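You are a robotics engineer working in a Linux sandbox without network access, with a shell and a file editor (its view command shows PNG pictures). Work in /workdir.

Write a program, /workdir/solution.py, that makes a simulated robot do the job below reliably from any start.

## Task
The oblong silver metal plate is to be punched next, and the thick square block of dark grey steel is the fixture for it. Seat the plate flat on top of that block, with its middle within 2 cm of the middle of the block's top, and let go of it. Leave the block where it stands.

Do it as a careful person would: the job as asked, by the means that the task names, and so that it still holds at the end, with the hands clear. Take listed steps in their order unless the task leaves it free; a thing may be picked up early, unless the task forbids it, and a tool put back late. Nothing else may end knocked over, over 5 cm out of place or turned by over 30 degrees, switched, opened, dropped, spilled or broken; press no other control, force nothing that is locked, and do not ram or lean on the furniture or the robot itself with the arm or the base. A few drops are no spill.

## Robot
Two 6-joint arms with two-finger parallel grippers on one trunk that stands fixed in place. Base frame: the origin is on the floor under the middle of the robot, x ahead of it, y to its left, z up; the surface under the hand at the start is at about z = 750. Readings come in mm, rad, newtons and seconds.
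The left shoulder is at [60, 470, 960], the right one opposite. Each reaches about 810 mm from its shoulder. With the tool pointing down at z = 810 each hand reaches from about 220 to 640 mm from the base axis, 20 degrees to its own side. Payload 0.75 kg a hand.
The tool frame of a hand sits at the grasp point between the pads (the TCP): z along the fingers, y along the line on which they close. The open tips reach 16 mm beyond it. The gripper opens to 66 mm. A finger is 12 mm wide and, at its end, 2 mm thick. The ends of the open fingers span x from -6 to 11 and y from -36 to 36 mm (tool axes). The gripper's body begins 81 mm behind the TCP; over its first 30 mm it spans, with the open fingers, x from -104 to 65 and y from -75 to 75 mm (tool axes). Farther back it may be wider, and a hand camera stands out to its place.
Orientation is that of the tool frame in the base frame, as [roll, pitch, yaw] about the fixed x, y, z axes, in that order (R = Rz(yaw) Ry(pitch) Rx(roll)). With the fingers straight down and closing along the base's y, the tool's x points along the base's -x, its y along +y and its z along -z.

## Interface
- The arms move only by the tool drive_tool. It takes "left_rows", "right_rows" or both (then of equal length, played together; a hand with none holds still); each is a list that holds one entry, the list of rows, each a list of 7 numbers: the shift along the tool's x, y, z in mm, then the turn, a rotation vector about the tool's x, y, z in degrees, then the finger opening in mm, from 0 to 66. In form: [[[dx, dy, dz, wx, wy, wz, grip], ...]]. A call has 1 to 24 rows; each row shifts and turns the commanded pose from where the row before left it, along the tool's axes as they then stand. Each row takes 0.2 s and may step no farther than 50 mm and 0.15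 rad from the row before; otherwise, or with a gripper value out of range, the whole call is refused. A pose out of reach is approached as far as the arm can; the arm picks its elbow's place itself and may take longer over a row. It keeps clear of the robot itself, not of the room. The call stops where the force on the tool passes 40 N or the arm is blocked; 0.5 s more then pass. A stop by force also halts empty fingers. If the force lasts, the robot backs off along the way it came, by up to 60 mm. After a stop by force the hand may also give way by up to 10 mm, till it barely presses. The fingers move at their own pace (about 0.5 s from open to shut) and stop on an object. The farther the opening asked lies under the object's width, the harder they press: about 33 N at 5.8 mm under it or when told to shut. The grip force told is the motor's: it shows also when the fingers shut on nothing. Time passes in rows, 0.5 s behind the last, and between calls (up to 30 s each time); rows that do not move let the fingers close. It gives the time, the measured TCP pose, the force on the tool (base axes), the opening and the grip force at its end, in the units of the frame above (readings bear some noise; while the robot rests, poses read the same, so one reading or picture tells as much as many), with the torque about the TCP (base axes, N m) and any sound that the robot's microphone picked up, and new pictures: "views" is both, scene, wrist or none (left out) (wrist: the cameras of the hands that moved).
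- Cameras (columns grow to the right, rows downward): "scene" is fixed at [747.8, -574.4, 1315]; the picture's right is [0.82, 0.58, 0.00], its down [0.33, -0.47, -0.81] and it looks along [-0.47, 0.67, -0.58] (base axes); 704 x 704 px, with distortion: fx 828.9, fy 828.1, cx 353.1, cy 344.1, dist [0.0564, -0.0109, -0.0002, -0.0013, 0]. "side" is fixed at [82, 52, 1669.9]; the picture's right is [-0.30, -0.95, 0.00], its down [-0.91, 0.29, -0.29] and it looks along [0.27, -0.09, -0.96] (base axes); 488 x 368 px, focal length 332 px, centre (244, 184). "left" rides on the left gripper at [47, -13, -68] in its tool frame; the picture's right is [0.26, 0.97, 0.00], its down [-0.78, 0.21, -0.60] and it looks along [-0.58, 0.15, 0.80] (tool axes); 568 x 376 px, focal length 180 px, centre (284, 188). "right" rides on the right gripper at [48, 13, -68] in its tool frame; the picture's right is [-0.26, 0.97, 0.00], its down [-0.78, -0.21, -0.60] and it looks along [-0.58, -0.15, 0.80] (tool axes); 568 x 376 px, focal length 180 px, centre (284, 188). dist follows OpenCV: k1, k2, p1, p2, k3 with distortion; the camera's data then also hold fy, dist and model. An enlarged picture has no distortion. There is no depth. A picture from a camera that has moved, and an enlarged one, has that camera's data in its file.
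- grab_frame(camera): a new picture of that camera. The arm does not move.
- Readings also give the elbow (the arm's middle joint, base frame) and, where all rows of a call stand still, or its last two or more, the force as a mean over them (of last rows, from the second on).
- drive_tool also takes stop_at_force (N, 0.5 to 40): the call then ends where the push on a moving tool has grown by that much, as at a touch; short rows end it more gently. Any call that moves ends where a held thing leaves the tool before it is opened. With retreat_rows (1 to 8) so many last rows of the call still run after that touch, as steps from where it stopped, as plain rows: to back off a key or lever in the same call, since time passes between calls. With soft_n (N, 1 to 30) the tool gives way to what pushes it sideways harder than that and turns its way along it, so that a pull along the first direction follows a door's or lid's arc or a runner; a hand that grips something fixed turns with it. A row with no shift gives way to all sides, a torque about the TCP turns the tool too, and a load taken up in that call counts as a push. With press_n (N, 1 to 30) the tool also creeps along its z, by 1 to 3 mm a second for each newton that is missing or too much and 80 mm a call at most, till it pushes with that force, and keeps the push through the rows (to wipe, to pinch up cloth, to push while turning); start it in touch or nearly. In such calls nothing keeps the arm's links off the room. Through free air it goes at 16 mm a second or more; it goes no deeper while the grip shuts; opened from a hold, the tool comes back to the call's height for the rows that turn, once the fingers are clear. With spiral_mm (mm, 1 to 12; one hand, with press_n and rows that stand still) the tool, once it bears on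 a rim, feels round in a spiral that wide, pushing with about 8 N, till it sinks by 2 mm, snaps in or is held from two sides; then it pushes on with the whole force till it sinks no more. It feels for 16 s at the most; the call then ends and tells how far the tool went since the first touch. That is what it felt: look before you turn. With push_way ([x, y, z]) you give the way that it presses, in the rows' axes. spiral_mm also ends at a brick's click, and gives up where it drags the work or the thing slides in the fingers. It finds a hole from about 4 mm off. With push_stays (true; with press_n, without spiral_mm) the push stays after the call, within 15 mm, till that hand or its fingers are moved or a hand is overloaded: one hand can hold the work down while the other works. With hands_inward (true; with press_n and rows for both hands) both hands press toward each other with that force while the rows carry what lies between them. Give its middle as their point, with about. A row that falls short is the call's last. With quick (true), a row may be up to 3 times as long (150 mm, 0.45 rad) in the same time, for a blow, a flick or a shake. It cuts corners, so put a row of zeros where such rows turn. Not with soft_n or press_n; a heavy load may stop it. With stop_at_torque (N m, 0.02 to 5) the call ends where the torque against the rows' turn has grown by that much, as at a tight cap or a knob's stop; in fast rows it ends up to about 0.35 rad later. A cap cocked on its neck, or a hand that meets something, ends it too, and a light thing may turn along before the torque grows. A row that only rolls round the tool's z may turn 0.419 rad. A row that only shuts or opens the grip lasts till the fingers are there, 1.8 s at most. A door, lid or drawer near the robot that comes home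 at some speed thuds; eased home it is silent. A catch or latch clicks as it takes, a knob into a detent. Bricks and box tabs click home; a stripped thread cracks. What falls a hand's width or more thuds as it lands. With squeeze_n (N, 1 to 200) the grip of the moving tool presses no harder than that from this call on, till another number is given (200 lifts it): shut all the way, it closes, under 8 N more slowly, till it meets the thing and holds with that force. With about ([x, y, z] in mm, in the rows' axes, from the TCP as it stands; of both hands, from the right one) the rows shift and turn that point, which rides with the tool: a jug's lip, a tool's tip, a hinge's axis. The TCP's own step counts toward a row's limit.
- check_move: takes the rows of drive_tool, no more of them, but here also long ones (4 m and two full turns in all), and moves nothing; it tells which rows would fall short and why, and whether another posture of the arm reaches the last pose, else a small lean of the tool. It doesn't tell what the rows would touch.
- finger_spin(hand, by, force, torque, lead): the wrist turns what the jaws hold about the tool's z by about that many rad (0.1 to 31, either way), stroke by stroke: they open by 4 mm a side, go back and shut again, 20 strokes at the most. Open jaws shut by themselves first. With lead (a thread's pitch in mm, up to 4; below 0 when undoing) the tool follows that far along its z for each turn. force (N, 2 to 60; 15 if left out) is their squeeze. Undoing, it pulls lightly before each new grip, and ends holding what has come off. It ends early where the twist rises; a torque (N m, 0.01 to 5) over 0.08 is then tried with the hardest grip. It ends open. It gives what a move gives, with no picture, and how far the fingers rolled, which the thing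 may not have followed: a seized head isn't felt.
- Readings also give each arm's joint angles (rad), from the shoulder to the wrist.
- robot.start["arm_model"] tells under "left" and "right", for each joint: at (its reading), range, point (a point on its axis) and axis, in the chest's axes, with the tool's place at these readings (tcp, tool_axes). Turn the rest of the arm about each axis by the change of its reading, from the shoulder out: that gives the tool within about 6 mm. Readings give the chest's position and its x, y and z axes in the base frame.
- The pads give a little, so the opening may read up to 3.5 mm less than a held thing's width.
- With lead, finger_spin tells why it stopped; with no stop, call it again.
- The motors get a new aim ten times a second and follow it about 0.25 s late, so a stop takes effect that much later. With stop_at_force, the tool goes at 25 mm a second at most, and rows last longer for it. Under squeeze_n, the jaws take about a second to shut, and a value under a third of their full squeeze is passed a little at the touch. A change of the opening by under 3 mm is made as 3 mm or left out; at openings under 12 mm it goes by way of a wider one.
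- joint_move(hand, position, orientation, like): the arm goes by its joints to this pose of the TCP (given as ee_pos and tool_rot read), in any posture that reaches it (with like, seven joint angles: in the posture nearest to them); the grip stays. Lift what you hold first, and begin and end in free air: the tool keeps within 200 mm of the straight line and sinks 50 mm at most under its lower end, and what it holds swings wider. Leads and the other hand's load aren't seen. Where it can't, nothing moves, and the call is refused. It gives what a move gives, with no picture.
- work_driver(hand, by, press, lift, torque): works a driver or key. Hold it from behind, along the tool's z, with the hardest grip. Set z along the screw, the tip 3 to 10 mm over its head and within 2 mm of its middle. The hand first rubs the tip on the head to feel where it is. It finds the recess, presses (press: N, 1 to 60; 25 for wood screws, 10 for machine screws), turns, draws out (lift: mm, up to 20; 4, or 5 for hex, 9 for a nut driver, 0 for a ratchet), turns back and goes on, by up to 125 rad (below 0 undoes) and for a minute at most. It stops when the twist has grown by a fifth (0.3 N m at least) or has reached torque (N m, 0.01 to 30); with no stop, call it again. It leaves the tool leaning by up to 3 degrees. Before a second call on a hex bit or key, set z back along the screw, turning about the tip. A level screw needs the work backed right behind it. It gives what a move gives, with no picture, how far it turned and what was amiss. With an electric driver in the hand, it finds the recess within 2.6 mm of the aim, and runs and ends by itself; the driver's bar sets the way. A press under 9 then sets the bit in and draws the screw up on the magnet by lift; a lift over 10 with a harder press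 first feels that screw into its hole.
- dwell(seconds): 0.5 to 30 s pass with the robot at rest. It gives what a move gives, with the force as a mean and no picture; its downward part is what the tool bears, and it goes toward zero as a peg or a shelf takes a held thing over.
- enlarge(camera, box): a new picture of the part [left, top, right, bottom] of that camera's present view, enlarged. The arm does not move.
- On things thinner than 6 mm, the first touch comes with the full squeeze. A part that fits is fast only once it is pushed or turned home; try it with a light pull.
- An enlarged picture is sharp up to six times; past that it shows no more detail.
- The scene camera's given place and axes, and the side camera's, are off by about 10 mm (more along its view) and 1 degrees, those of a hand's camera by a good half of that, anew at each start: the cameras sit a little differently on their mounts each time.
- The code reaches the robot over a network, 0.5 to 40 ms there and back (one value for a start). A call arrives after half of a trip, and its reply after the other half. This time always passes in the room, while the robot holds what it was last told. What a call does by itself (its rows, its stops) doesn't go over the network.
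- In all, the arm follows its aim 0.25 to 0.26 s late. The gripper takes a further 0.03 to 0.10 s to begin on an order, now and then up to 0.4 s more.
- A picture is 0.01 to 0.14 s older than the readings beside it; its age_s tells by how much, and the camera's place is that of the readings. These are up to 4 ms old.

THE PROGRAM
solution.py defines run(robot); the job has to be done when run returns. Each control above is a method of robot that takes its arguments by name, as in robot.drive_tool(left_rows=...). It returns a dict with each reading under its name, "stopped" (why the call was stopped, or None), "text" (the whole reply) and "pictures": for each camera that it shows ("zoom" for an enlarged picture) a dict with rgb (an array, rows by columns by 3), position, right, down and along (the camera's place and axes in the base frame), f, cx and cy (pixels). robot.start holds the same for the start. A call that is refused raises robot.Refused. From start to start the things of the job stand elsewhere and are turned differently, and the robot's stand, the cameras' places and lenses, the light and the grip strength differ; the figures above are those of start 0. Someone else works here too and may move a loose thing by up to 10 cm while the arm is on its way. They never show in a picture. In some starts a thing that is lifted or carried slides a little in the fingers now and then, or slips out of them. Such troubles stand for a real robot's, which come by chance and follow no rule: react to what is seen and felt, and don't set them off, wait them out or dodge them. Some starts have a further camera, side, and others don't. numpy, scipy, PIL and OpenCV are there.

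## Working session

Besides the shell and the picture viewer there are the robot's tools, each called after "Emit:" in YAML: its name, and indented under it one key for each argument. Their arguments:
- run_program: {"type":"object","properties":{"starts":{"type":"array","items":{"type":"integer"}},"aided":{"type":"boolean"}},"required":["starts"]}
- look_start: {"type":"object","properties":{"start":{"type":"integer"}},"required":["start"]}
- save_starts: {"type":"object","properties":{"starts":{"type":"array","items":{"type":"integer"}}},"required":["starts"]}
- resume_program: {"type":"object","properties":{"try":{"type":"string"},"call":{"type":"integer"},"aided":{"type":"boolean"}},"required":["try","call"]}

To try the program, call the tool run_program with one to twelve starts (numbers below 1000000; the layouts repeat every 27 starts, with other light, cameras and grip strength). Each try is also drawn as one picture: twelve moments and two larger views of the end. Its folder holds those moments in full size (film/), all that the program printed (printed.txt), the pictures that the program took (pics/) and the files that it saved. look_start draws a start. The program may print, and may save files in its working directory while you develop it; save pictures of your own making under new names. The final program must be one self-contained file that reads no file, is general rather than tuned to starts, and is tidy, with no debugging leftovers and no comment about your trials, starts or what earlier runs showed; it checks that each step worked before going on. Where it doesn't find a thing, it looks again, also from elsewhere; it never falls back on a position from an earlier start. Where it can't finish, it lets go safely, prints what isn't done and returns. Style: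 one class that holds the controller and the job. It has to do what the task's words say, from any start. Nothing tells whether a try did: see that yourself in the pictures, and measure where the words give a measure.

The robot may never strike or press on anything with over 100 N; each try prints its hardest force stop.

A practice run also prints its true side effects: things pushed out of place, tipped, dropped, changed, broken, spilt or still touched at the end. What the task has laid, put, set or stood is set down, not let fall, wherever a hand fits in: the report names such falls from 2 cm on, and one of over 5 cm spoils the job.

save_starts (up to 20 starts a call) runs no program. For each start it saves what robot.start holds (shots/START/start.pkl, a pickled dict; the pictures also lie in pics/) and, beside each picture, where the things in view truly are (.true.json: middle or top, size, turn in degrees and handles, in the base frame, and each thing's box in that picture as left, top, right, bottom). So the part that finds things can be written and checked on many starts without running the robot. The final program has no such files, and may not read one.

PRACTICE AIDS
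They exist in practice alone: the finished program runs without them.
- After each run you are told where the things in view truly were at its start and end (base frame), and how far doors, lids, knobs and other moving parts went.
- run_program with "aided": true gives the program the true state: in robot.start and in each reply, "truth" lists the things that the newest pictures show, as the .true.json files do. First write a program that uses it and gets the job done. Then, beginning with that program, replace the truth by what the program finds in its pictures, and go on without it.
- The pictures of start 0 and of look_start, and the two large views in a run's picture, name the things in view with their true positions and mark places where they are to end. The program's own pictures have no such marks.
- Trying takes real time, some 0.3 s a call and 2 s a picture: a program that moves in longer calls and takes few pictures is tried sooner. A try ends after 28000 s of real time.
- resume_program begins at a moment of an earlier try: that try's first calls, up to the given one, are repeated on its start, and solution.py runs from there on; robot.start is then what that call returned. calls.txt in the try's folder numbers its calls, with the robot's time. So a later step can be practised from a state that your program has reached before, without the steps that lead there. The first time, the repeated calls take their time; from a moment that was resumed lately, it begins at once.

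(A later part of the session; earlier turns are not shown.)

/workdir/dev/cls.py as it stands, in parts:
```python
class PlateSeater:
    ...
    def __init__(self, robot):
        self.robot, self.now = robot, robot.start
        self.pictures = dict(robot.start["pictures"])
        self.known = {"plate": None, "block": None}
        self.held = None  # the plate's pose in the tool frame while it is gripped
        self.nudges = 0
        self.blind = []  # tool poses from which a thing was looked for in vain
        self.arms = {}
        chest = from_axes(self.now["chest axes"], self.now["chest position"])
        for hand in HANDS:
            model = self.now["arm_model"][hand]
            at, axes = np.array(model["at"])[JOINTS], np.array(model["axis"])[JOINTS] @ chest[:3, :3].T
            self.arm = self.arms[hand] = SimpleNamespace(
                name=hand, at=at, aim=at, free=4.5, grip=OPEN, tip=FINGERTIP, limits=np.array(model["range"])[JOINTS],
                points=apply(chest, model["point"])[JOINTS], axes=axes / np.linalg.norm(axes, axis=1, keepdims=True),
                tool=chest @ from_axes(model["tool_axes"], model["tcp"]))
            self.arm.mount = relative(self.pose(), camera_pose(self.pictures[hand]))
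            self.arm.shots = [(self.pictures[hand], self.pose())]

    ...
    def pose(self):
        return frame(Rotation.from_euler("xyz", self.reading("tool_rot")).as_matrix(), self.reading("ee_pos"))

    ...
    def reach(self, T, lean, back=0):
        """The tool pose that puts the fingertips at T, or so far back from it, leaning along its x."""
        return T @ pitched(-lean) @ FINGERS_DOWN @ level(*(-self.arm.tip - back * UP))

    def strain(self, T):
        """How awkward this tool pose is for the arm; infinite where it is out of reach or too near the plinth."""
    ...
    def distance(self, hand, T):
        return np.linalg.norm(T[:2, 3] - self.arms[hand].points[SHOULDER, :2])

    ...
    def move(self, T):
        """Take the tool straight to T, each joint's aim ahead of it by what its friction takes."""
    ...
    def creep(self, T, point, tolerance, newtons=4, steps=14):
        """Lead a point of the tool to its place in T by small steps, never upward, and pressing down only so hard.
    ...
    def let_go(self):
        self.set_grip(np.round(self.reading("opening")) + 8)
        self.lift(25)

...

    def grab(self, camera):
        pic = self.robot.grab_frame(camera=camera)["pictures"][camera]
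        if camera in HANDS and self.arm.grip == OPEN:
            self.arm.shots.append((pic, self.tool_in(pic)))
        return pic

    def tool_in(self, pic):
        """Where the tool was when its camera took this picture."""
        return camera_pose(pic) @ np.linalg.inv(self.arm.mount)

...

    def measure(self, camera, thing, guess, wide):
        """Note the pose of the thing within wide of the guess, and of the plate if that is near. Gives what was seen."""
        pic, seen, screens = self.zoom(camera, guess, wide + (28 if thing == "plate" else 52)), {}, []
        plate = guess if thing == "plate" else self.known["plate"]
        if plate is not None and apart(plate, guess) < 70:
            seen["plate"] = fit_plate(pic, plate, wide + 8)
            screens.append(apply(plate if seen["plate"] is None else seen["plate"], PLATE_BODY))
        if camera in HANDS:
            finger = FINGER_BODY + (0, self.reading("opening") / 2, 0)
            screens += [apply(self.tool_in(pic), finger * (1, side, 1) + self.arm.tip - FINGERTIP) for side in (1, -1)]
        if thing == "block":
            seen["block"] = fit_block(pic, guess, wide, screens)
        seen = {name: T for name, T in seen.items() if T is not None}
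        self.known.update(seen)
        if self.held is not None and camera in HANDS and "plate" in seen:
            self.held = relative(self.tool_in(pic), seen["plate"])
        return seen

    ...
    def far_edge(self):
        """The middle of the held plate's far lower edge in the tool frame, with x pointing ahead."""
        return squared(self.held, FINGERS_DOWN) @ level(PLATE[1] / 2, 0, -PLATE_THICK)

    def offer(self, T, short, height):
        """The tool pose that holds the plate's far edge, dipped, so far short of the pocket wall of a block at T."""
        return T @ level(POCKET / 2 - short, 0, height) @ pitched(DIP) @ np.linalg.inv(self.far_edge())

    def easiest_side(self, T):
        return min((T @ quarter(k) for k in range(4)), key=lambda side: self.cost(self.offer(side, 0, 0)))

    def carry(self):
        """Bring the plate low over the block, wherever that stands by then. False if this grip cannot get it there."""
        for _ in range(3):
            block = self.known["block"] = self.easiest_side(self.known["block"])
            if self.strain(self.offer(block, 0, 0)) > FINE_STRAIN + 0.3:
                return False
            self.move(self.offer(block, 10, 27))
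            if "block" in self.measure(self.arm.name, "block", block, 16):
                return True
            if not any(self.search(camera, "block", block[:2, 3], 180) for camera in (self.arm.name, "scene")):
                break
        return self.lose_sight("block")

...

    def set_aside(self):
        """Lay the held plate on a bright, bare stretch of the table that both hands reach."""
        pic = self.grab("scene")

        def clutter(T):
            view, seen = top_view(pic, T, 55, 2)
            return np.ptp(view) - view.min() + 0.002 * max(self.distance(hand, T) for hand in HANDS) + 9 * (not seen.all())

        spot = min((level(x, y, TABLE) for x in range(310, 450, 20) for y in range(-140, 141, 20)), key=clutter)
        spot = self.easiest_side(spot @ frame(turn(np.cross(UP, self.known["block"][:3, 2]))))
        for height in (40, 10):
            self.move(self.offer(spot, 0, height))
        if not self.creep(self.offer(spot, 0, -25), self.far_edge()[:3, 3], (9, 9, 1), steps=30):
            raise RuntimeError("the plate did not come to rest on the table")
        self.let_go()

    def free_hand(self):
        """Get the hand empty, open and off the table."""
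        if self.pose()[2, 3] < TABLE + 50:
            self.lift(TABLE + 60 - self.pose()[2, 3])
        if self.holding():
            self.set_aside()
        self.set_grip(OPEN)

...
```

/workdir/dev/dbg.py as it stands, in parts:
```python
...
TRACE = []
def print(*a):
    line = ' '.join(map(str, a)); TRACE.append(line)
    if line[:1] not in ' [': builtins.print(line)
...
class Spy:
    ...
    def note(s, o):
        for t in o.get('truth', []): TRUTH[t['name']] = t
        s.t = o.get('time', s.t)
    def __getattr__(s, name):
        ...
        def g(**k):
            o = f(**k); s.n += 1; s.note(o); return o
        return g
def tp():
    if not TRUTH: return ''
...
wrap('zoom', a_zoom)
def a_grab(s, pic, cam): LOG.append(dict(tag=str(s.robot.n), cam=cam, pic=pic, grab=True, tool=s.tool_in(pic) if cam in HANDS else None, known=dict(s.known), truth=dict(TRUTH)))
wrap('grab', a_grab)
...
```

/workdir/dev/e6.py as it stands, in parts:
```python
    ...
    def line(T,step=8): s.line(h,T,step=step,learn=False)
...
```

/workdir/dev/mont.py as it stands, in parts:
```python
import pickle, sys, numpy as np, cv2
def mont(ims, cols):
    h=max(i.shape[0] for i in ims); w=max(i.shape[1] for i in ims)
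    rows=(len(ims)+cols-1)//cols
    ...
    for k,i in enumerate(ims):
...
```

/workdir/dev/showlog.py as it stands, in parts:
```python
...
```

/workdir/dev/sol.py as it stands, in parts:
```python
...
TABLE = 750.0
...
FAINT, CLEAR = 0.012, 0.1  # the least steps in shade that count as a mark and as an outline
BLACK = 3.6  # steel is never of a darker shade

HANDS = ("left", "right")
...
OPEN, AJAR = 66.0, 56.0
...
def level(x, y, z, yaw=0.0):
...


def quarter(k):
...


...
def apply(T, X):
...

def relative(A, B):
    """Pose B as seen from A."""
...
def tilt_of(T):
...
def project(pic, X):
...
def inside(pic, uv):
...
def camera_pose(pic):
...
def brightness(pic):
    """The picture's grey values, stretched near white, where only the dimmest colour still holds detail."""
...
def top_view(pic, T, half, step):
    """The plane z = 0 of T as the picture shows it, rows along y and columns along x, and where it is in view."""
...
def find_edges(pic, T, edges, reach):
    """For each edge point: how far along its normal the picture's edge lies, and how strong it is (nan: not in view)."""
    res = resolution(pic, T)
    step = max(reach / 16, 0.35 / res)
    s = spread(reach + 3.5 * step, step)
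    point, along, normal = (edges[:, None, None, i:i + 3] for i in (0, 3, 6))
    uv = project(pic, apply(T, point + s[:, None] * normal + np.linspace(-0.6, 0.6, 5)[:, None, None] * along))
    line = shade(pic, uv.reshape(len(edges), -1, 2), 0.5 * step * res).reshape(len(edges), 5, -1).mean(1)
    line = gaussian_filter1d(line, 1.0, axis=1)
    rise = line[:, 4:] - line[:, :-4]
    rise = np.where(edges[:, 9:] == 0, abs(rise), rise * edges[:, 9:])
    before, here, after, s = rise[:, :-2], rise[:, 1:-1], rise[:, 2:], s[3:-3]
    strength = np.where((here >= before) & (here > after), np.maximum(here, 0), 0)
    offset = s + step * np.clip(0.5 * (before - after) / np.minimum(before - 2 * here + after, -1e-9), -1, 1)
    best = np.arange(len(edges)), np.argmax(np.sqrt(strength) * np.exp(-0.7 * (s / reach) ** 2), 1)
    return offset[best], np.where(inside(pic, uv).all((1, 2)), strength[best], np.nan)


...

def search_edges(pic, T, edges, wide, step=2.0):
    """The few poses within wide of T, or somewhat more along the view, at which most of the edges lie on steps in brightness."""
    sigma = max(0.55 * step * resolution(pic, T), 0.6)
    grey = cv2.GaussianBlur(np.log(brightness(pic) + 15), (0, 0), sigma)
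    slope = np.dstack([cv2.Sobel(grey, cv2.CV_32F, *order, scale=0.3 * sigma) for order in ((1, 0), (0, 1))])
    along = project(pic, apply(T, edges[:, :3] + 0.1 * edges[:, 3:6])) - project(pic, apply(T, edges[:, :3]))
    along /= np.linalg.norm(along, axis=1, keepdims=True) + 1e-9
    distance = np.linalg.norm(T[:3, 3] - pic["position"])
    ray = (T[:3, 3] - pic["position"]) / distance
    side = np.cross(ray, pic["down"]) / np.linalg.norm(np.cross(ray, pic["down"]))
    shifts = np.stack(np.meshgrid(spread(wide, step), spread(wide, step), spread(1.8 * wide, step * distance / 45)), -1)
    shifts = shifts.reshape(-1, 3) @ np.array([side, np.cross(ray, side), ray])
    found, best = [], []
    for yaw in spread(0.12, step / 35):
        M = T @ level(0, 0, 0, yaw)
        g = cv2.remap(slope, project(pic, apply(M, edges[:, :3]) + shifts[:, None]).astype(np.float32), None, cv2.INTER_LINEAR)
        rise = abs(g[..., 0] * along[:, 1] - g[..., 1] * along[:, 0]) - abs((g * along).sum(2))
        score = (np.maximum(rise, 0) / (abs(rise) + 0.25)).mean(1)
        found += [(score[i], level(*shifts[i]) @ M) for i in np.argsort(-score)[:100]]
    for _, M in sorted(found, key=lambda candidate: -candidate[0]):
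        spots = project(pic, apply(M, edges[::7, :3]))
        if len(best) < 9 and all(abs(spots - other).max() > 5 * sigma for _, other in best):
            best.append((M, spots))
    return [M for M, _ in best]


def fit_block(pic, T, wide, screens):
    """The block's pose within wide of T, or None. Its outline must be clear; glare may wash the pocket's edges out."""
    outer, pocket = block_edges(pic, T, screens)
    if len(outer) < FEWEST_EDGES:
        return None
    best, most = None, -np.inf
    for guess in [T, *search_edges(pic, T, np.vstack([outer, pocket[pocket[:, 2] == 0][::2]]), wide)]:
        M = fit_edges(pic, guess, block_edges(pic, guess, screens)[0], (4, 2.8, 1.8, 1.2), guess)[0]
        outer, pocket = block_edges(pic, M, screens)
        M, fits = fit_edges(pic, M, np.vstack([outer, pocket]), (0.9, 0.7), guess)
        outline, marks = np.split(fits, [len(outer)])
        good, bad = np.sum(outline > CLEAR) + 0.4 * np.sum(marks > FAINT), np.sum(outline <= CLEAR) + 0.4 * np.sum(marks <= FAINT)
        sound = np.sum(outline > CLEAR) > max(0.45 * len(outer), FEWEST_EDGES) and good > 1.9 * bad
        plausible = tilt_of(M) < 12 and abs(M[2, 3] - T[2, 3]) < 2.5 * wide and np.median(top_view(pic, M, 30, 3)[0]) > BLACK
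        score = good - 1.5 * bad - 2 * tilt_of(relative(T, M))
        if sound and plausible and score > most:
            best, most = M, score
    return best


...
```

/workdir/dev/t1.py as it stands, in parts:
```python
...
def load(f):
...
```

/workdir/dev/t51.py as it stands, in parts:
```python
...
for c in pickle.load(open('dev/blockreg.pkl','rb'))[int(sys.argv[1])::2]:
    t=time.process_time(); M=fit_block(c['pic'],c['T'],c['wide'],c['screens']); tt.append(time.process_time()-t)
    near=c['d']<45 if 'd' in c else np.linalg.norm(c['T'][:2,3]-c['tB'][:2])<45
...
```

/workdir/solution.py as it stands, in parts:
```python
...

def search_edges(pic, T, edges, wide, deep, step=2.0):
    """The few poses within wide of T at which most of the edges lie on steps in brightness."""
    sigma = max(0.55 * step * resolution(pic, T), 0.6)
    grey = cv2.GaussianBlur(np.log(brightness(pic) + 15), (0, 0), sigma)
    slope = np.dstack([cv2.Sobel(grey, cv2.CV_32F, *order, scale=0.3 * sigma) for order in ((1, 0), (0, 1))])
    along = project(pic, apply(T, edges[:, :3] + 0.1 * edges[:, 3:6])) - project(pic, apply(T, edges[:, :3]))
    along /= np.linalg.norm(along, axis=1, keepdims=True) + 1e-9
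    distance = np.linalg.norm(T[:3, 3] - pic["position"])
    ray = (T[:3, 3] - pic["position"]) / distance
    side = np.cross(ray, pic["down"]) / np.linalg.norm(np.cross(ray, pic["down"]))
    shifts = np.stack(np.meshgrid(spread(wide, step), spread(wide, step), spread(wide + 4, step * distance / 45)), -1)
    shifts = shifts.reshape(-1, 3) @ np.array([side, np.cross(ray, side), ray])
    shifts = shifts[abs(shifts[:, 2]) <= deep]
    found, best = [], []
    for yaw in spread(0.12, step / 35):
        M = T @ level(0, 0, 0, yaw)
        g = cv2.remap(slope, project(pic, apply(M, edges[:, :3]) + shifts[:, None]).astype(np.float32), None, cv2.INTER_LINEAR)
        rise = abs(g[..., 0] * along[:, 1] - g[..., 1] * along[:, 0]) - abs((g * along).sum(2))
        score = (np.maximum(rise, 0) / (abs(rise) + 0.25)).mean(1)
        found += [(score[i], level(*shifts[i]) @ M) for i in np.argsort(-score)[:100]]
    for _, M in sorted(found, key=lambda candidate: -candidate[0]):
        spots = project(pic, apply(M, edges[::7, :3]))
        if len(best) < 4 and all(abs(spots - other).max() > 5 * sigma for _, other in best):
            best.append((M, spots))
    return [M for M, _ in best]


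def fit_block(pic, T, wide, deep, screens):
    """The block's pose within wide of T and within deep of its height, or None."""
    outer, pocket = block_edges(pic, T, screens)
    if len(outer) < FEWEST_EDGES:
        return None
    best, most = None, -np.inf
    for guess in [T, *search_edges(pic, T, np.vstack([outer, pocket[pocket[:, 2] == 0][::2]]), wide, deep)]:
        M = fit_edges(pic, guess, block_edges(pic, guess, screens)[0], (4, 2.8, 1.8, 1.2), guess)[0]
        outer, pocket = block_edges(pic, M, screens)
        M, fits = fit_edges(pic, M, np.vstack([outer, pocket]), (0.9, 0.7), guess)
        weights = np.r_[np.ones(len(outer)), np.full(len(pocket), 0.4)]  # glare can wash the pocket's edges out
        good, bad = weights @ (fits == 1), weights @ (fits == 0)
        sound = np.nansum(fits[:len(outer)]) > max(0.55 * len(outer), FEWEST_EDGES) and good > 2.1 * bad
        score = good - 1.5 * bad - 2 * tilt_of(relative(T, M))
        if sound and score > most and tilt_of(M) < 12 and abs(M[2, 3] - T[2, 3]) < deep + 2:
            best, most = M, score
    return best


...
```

View /workdir/dev/m1.png

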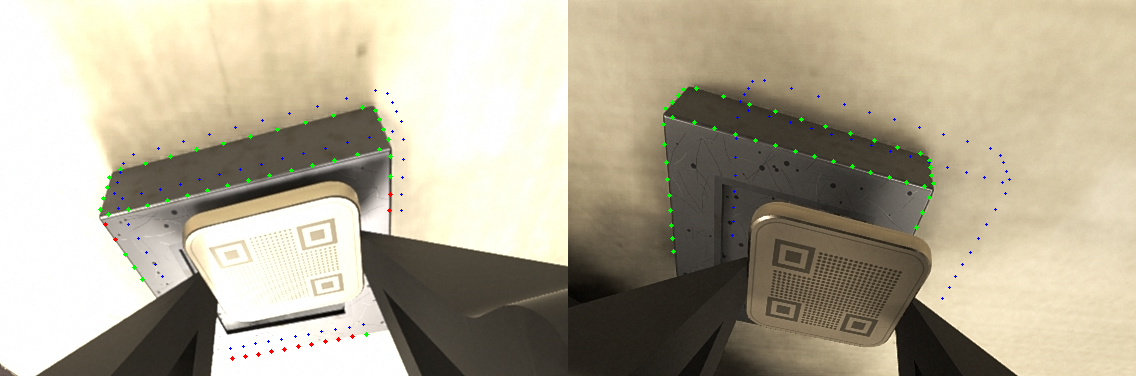

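```bash
cd /workdir; python3 - <<'EOF'
s=open('/workdir/dev/sol.py').read()
s=s.replace('''def search_edges(pic, T, edges, wide, step=2.0):
    """The few poses within wide of T, or somewhat more along the view, at which most of the edges lie on steps in brightness."""''','''def search_edges(pic, T, edges, wide, deep, step=2.0):
    """The few poses within wide of T and deep of its height at which most of the edges lie on steps in brightness."""''')
s=s.replace('''np.array([side, np.cross(ray, side), ray])
''','''np.array([side, np.cross(ray, side), ray])
    shifts = shifts[abs(shifts[:, 2]) <= deep]
''')
s=s.replace('''def fit_block(pic, T, wide, screens):
    """The block's pose within wide of T, or None. Its outline must be clear; glare may wash the pocket's edges out."""''','''def fit_block(pic, T, wide, deep, screens):
    """The block's pose within wide of T and deep of its height, or None. Its outline counts most; its pocket may be faint."""''')
s=s.replace("[::2]]), wide)]:","[::2]]), wide, deep)]:")
s=s.replace("abs(M[2, 3] - T[2, 3]) < 2.5 * wide and","abs(M[2, 3] - T[2, 3]) < deep and")
s=s.replace("- 2 * tilt_of(relative(T, M))","- 2 * tilt_of(relative(T, M)) - 6 * abs(M[2, 3] - T[2, 3]) / deep")
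s=s.replace('''BLACK = 3.6  # steel is never of a darker shade
''','''BLACK, WHITE = 3.6, 5.85  # shades: darker than steel ever looks, and burnt out
''')
s=s.replace("np.where(inside(pic, uv).all((1, 2)), strength[best], np.nan)","np.where(inside(pic, uv).all((1, 2)) & (line.min(1) < WHITE), strength[best], np.nan)")
s=s.replace("how strong it is (nan: not in view)","how strong it is (nan: not seen)")
open('/workdir/dev/sol.py','w').write(s)
s=open('/workdir/dev/cls.py').read()
s=s.replace("fit_block(pic, guess, wide, screens)","fit_block(pic, guess, wide, 12 if self.held is not None else 3 * wide, screens)")
s=s.replace('''"block", block, 16):''','''"block", block, 22):''')
open('/workdir/dev/cls.py','w').write(s)
EOF
sed -i "s/c\['T'\],c\['wide'\],c\['screens'\])/c['T'],22 if c['wide']==16 else c['wide'],12 if c['held'] else 3*c['wide'],c['screens'])/" dev/t51.py
(OMP_NUM_THREADS=1 python3 dev/t51.py 0 & OMP_NUM_THREADS=1 python3 dev/t51.py 1; wait); grep -v '^    free' runs/038_start62/trace.txt | cut -c1-200 | head -40; grep -A12 '== lower' runs/038_start43/trace.txt | cut -c1-260
```

```text
miss 038_start50:78 right 16 True [332.3 -21.6 764.3] None [316.  -6. 760.]
miss 038_start50:76 right 14 True [330.4 -22.3 770. ] None [316.  -6. 760.]
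miss 038_start50:80 right 8 True [346.7 -17.6 770.8] None [316.  -6. 760.]
miss 038_start57:10 right 14 False [289.8 177.8 770. ] None [314. 145. 760.]
miss 038_start61:97 left 14 True [308.4 118.5 770. ] None [339. 137. 760.]
miss 039_start75:20 right 14 False [388.8  81.8 770. ] None None
miss 039_start78:22 right 14 False [339.8 -26.  770. ] None None
miss 039_start80:22 right 14 False [287.1 122.8 770. ] None None
Counter({'none': 181, 'ok': 119, 'miss': 4}) 0.32440757081249977 0.5078440930000001
Counter({'none': 179, 'ok': 121, 'miss': 4}) 0.3349224906940789 0.477328666
[0 0s] == locate plate right
  see#2 scene plate P [588.1 -36.1 737.7] [142.8   0.6   0.1] TRUE [583.0, -48.0, 753.0] 143.0 0 B [244.0, 152.0] 153.0
[2 0s] == locate block right
  see#4 scene block B [249.2 164.3 751.6] [63.1  0.1 -0.7] TRUE [583.0, -48.0, 753.0] 143.0 0 B [244.0, 152.0] 153.0
  move [ 395.  470. 1001.] lean 0 miss [-0.6  0.4 -3. ] [-0.7  0.3 -0. ] push 4.8 F [-6.8, -1.3, 0.0]
[5 9s] == inspect block right
  move [225. 116. 873.] lean 30 miss [-0.2 -1.1 -5.9] [-0.8 -0.8 -0. ] push 4.9 F [-4.4, -18.9, 1.8]
  see#8 right block B [250.3 144.1 761.4] [64.2  0.5 -0.6] TRUE [583.0, -48.0, 753.0] 143.0 0 B [244.0, 152.0] 153.0
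[8 13s] == inspect plate right
  move [550. -86. 853.] lean 35 miss [-4.6  0.5 -4.9] [0.7 1.5 0.1] push 5.6 F [-15.2, -10.2, 3.7]
  see#11 right plate P [587.9 -54.2 750.8] [143.8   0.2   0.4] TRUE [583.0, -48.0, 753.0] 143.0 0 B [244.0, 152.0] 153.0
  fingers [ 5.4 -4.4 -0.4] 0.55 singles [ 5.2 -4.4 -0.2] 0.40 [ 5.4 -4.4 -0.8] 0.74 [ 5.4 -4.4 -0.4] 0.51
[11 18s] == pick right
  grip 56.0 56.0 0.1
  move [ 548. -101.  852.] lean 35 miss [ 2.2  2.1 -8.2] [-0.3  0.2 -0.1] push -9.0 F [18.2, 12.6, -6.9]
  see#14 right plate P [587.6 -54.2 750.9] [143.8   0.2   0.5] TRUE [583.0, -48.0, 753.0] 143.0 0 B [244.0, 152.0] 153.0
  move [566. -76. 807.] lean 35 miss [ 3.2 -1.7  8.3] [ 0.2 -0.5 -0. ] push 4.9 F [-17.3, -13.6, 4.1]
  see#16 right plate P [588.4 -54.4 751.3] [143.7   0.2   0.4] TRUE [583.0, -48.0, 753.0] 143.0 0 B [244.0, 152.0] 153.0
  move [582. -55. 780.] lean 35 miss [-0.6 -1.4 -0.8] [-0.1  0.  -0.1] push 4.1 F [-21.2, -15.4, 4.8]
  see#18 right plate P [588.3 -55.1 751.7] [143.8   0.2   0.5] TRUE [583.0, -48.0, 753.0] 143.0 0 B [244.0, 152.0] 153.0
  creep 8 False left [ 0.1 -1.5 -0. ] [-0.2  0.1 -0.1] F [5.6, 4.6, 3.1]
  creep 4 True left [ 0.2  0.2 -6. ] [-0.   0.4  0. ] F [-14.9, -9.9, 9.8]
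  grip 0 39.4 32.8
  see#34 right plate P [598.4 -47.1 790.4] [144.2   1.1  -2.5] tip [-4.7  0.2 -3. ] TRUE [594.0, -41.0, 792.0] 143.0 3 B [244.0, 152.0] 153.0
[34 38s] == carry right
[34 38s] == set_aside right
Setback: a pose is out of reach.
[35 38s] == set_aside right
Setback: a pose is out of reach.
[36 38s] == set_aside right
Setback: a pose is out of reach.
[37 38s] == set_aside right
Setback: a pose is out of reach.
[38 38s] == set_aside right
Setback: a pose is out of reach.
[39 38s] == set_aside right
Setback: a pose is out of reach.
[40 38s] == set_aside right
Setback: a pose is out of reach.
[41 38s] == set_aside right
[35 42s] == lower right
  move [314.  19. 800.] lean 16 miss [1.5 2.3 6. ] [ 0.9 -0.   0.1] push 2.1 F [-4.8, -7.2, 1.5]
  see#37 right block B [310.3  33.1 759.6] [88.   0.3  4.1] rel [-3.5  0.4 21. ] [-0.5  5.2 -1.3] tip [-5.6 -0.1 -1.1] TRUE [312.0, 31.0, 789.0] -179.0 4 B [312.0, 35.0] 91.0
    free 4.5 steps -2.0/0.4/4.6 -1.6/0.0/3.9 -1.8/-2.2/2.5 -1.9/-2.6/2.8 -1.9/-1.6/4.0 -1.8/0.0/4.0 -1.8/-1.2/4.2 -1.7/-4.0/4.7 -0.0/-0.4/3.4 0.0/-0.0/4.6 0.0/0.0/4.5 0.0/-0.0/4.7 0.0/-0.3/2.5
  creep 13 False left [0.4 0.2 1.6] [-0.   0.3  0. ] F [-11.3, -18.0, 1.4]
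  see#51 right block B [310.7  33.3 759.5] [87.3  0.7  2.4] rel [-3.7  1.5  8.9] [0.9 5.6 1.5] tip [-5.6 -0.1 -1.1] TRUE [310.0, 31.0, 777.0] -178.0 5 B [312.0, 35.0] 91.0
    free 4.5 steps -0.0/-0.3/3.2 0.1/0.1/3.0 0.1/0.8/3.1
  creep 3 False left [-0.5  0.1 -0.4] [ 0.2 -0.8 -0.2] F [-10.3, -18.2, 2.0]
  see#55 right block B [310.9  33.  759.5] [87.4  0.8  2.7] rel [-1.8  1.7 10. ] [0.2 6.  0.4] tip [-5.6 -0.1 -1.1] TRUE [310.0, 33.0, 778.0] -179.0 6 B [312.0, 35.0] 91.0
    free 4.5 steps -2.0/-0.9/4.5 -1.7/-1.7/5.4 -1.4/-0.9/5.0 -1.5/-0.2/5.2 -1.4/-1.2/3.9 -1.8/-0.4/4.9 -1.5/-0.1/5.6 -1.3/-0.1/6.7 -1.0/-0.3/8.9
  creep 9 True left [-0.7 -0.2 -3.7] [-0.1  0.1  0.1] F [-3.8, -4.5, 8.7]
  see#65 right block B [311.5  32.8 759. ] [87.4  0.8  2.8] rel [-0.9  3.   4.6] [ 0.   0.5 -0. ] tip [-5.6 -0.1 -1. ] TRUE [309.0, 34.0, 772.0] -179.0 1 B [312.0, 35.0] 91.0
  grip 47.0 47.5 0.8
```

```bash
cd /workdir; cat > dev/t53.py <<'EOF'
import pickle,sys
exec(open('dev/sol.py').read())
np.set_printoptions(precision=2, suppress=True, linewidth=200)
run=sys.argv[1]; lo,hi=int(sys.argv[2]),int(sys.argv[3])
L=pickle.load(open(f'runs/{run}/log.pkl','rb')); S=pickle.load(open(f'runs/{run}/sends.pkl','rb'))
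g=[l for l in L if l.get('grab') and l.get('tool') is not None and int(l['tag'])<hi][-1]; mount=relative(g['tool'],camera_pose(g['pic']))
ev=[(s['n'],'send',s['T'],None) for s in S]+[(int(l['tag']),'pic ',camera_pose(l['pic'])@np.linalg.inv(mount),m['known']) for l,m in zip(L,L[1:])]
for n,k,T,kn in sorted(ev,key=lambda e:e[0]):
    if lo<=n<=hi: print(n,k,T[:3,3],apply(T,(5,0,16)),np.degrees(Rotation.from_matrix(T[:3,:3]).as_euler('ZYX')),'' if kn is None else (kn['plate'][:3,3],kn['block'][:3,3]))
EOF
python3 dev/t53.py 038_start43 45 66
```

```text
45 send [313.3  21.9 794.9] [312.06  21.54 778.19] [-92.59  15.99 175.61] 
46 send [313.1  22.5 794.5] [311.86  22.14 777.79] [-92.59  15.99 175.61] 
47 send [313.3  22.5 794.5] [312.11  22.14 777.78] [-92.3   15.99 175.78] 
48 send [313.5  22.8 794.5] [312.31  22.47 777.78] [-92.19  16.1  175.78] 
49 send [313.5  22.9 794.5] [312.33  22.56 777.78] [-92.07  16.1  175.84] 
50 send [314.1  22.1 794.2] [312.94  21.69 777.48] [-92.42  15.81 175.9 ] 
51 pic  [312.32  21.72 794.04] [311.16  21.33 777.32] [-92.39  15.87 175.92] (array([311.24,  31.73, 769.12]), array([310.67,  33.27, 759.45]))
52 send [315.7  22.9 793.9] [314.65  22.54 777.17] [-92.7   15.99 176.3 ] 
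53 send [314.9  22.7 794. ] [313.83  22.26 777.28] [-92.99  15.7  176.24] 
54 send [313.8  24.  794.8] [312.85  23.44 778.07] [-92.7  15.3 176.7] 
55 pic  [312.1   23.64 795.28] [311.18  23.1  778.55] [-92.63  15.37 176.78] (array([310.61,  32.58, 763.29]), array([310.86,  33.04, 759.49]))
56 send [313.8  23.6 793.9] [312.85  23.04 777.17] [-92.7  15.3 176.7] 
57 send [313.6  24.  792.2] [312.65  23.4  775.47] [-92.59  15.18 176.7 ] 
58 send [313.1  25.1 791.3] [312.29  24.47 774.57] [-92.99  15.07 177.22] 
59 send [313.1  25.8 791.1] [312.33  25.27 774.36] [-92.93  15.41 177.33] 
60 send [313.2  25.6 789.9] [312.45  25.11 773.16] [-92.59  15.58 177.39] 
61 send [313.   25.  789.5] [312.25  24.48 772.76] [-92.59  15.47 177.39] 
62 send [312.9  24.8 789.4] [312.13  24.26 772.66] [-92.59  15.41 177.33] 
63 send [312.9  24.8 789.3] [312.13  24.26 772.56] [-92.59  15.41 177.33] 
64 send [312.9  24.8 789. ] [312.13  24.26 772.26] [-92.7   15.41 177.33] 
65 pic  [311.03  24.44 788.91] [310.25  23.91 772.18] [-92.61  15.42 177.32] (array([308.76,  32.15, 763.73]), array([311.54,  32.82, 759.  ]))
66 send [312.4  24.4 787.4] [311.56  23.83 770.67] [-92.76  15.3  177.1 ] 
```

```bash
cd /workdir; cat > dev/t54.py <<'EOF'
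import pickle,sys,glob
exec(open('dev/sol.py').read())
np.set_printoptions(precision=2, suppress=True, linewidth=200)
for f in sorted(glob.glob('runs/038*/log.pkl')):
    L=pickle.load(open(f,'rb')); S={s['n']:s for s in pickle.load(open(f[:-7]+'sends.pkl','rb'))}
    for hand in HANDS:
        G=[l for l in L if l.get('grab') and l['cam']==hand]
        if not G: continue
        mount=relative(G[0]['tool'],camera_pose(G[0]['pic']))
        D=[relative(S[int(l['tag'])-1]['T'],camera_pose(l['pic']))[:3,3]-mount[:3,3] for l in L if l['cam']==hand and int(l['tag'])-1 in S and S[int(l['tag'])-1]['arm']==hand]
        print(f[5:-8],hand,'mount',mount[:3,3],'diff mean',np.mean(D,0),'sd',np.std(D,0),len(D))
        if '43' in f: print(np.array(D))
s=pickle.load(open('shots/43/start.pkl','rb')); print({k:v for k,v in s.items() if 'right' in k and 'joint' not in k}); print({k:v for k,v in s['pictures']['right'].items() if k!='rgb'})
EOF
python3 dev/t54.py
```

```text
038_start43 right mount [ 48.24  11.69 -68.33] diff mean [ 0.4   1.53 -0.13] sd [0.18 0.4  0.18] 17
[[ 0.2   1.68  0.13]
 [ 0.7   1.28 -0.29]
 [ 0.48  0.83 -0.28]
 [ 0.51  1.06 -0.11]
 [ 0.52  1.   -0.21]
 [ 0.36  0.68 -0.42]
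 [ 0.05  1.92 -0.17]
 [ 0.4   2.14  0.04]
 [ 0.55  1.75  0.21]
 [ 0.4   1.72 -0.4 ]
 [ 0.48  1.74  0.06]
 [ 0.24  1.74 -0.27]
 [ 0.29  1.65  0.06]
 [ 0.05  1.49 -0.15]
 [ 0.48  1.82 -0.06]
 [ 0.6   1.77 -0.17]
 [ 0.42  1.7  -0.18]]
038_start50 right mount [ 48.37  12.12 -67.88] diff mean [-0.52  0.97 -0.38] sd [0.51 0.61 0.21] 43
038_start54 right mount [ 47.99  13.31 -68.13] diff mean [-0.65 -0.11  0.1 ] sd [0.58 0.46 0.22] 79
038_start57 left mount [ 48.22 -13.16 -67.86] diff mean [-0.44  0.33 -0.24] sd [0.38 0.85 0.19] 17
038_start57 right mount [ 48.63  13.26 -67.91] diff mean [-1.34  0.28 -0.09] sd [0.25 0.2  0.21] 17
038_start61 left mount [ 46.36 -12.43 -67.88] diff mean [ 1.74  0.61 -0.23] sd [0.59 0.34 0.28] 23
038_start61 right mount [ 46.87  11.66 -68.27] diff mean [ 0.9  -0.18 -0.1 ] sd [0.17 0.22 0.04] 6
038_start62 right mount [ 46.4   11.89 -68.29] diff mean [ 0.84 -0.69  0.13] sd [0.14 0.19 0.14] 6
038_start67 left mount [ 47.11 -11.37 -67.86] diff mean [ 1.19 -0.64 -0.34] sd [0.23 0.53 0.2 ] 12
038_start67 right mount [ 46.36  12.55 -68.11] diff mean [ 0.27 -0.79  0.42] sd [0.12 0.16 0.07] 6
038_start71 left mount [ 48.34 -13.35 -67.91] diff mean [-1.44  0.38  0.07] sd [0.58 0.45 0.22] 13
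{'right_ee_pos': [392.1, -283.4, 985.2], 'right_tool_rot': [-3.136, -0.007, -3.138], 'right_ft_force': [-0.5, 0.9, 0.1], 'right_ft_torque': [0.01, 0.03, 0.01], 'right_opening': 65.9, 'right_finger_force': 0.1, 'right_elbow': [138.9, -425.9, 1251.9]}
{'position': array([ 344.3, -271.5, 1053.8]), 'right': array([ 0.25,  0.97, -0.01]), 'down': array([ 0.78, -0.2 ,  0.59]), 'along': array([ 0.57, -0.16, -0.81]), 'f': 180.3, 'cx': 284.0, 'cy': 188.0, 'age_s': 0.028}
```

```bash
cd /workdir; python3 dev/showlog.py 038_start61:33,64,66,71 038_start62:35
```

```text
(no output)
```

View /workdir/dev/m1.png

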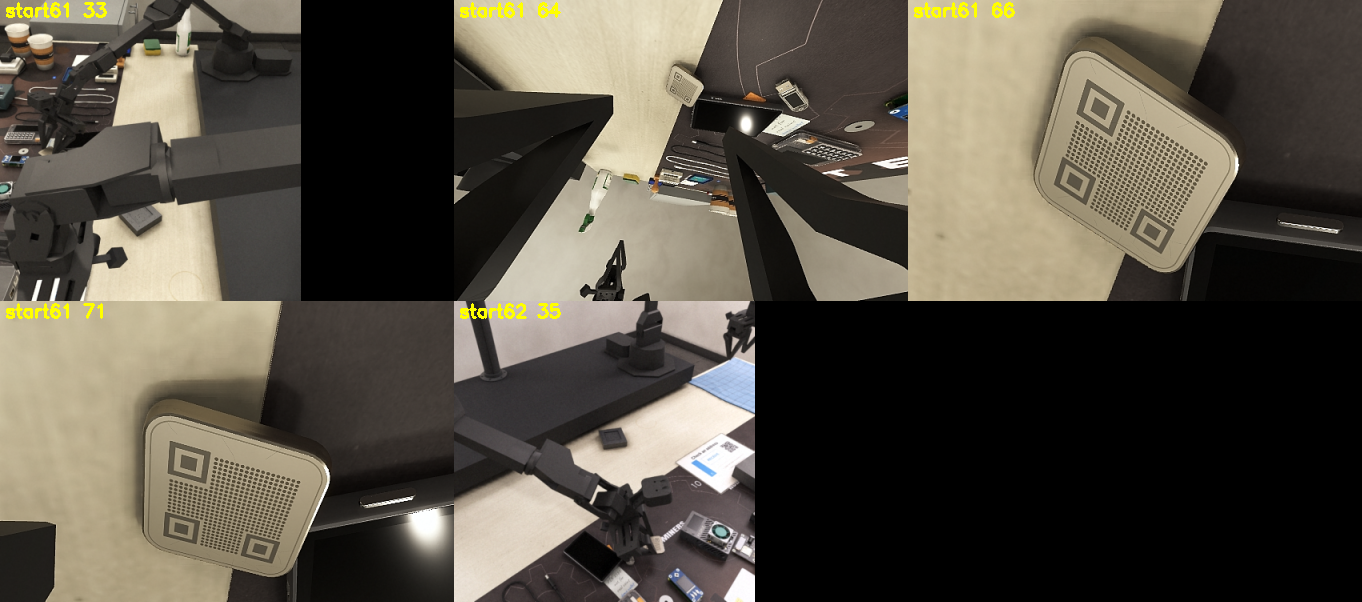

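```bash
cd /workdir; python3 - <<'EOF'
s=open('/workdir/dev/cls.py').read()
a=s.index('    def grab(self'); b=s.index('    def measure(self')
s=s[:a]+'''    def placed(self, camera, pic):
        """The picture, with a hand's camera put where the tool's reading has it, so that sight and motion agree."""
        if camera not in HANDS:
            return pic
        return dict(pic, **dict(zip(("right", "down", "along", "position"), (self.pose() @ self.arm.mount)[:3].T)))

    def grab(self, camera):
        pic = self.placed(camera, self.robot.grab_frame(camera=camera)["pictures"][camera])
        if camera in HANDS and self.arm.grip == OPEN:
            self.arm.shots.append((pic, self.pose()))
        return pic

    def zoom(self, camera, T, radius):
        """An enlarged picture of the disc of this radius round T."""
        view = self.placed(camera, self.pictures[camera])
        size = np.array(view["rgb"].shape[1::-1])
        rim = project(view, [apply(T @ quarter(k / 2), (radius, 0, 0)) for k in range(8)])
        half = np.clip((np.ptp(rim, axis=0) / size).max(), 1 / 6, 1) * size / 2
        middle = np.clip((rim.min(0) + rim.max(0)) / 2, half, size - half)
        box = [int(round(edge)) for edge in (*(middle - half), *(middle + half))]
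        return self.placed(camera, self.robot.enlarge(camera=camera, box=box)["pictures"]["zoom"])

'''+s[b:]
s=s.replace("self.tool_in(pic)","self.pose()")
a=s.index('    def set_aside(self'); b=s.index('    def free_hand(self')
s=s[:a]+'''    def set_aside(self):
        """Lay the held plate on a bright, bare stretch of the table that both hands reach."""
        spots = [self.easiest_side(level(x, y, TABLE)) for x in range(300, 441, 20) for y in range(-150, 151, 25)]
        efforts = [max(self.strain(self.offer(T, 0, 0)), self.strain(self.offer(T, 40, 100)))
                   + 0.01 * max(self.distance(hand, T) for hand in HANDS) for T in spots]
        self.move(self.offer(spots[np.argmin(efforts)], 40, 100))
        pic = self.grab(self.arm.name)
        views = [top_view(pic, T, 44, 2) for T in spots]
        clutter = [np.ptp(view) - view.min() + 9 * (not seen.all()) for view, seen in views]
        spot = spots[np.argmin(5 * np.array(clutter) + efforts)]
        for height in (70, 20):
            self.move(self.offer(spot, 0, height))
        if not self.creep(self.offer(spot, 0, -25), self.far_edge()[:3, 3], (9, 9, 1), steps=40):
            raise RuntimeError("the plate did not come to rest on the table")
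        self.let_go()

'''+s[b:]
open('/workdir/dev/cls.py','w').write(s)
s=open('/workdir/dev/dbg.py').read()
s=s.replace("tool=s.tool_in(pic) if","tool=s.pose() if")
s=s.replace("            o = f(**k); s.n += 1; s.note(o); return o","            o = f(**k); s.n += 1; s.note(o)\n            if s.n < 3: TRACE.append(f'  keys {name} {list(o)}')\n            return o")
open('/workdir/dev/dbg.py','w').write(s)
EOF
grep -n tool_in dev/sol.py dev/cls.py dev/dbg.py dev/mkresume.py; cat dev/sol.py dev/cls.py dev/dbg.py > solution.py; python3 -m pyflakes solution.py 2>/dev/null | head; python3 -c "import ast;ast.parse(open('solution.py').read())"
```

```text
(no output)
```

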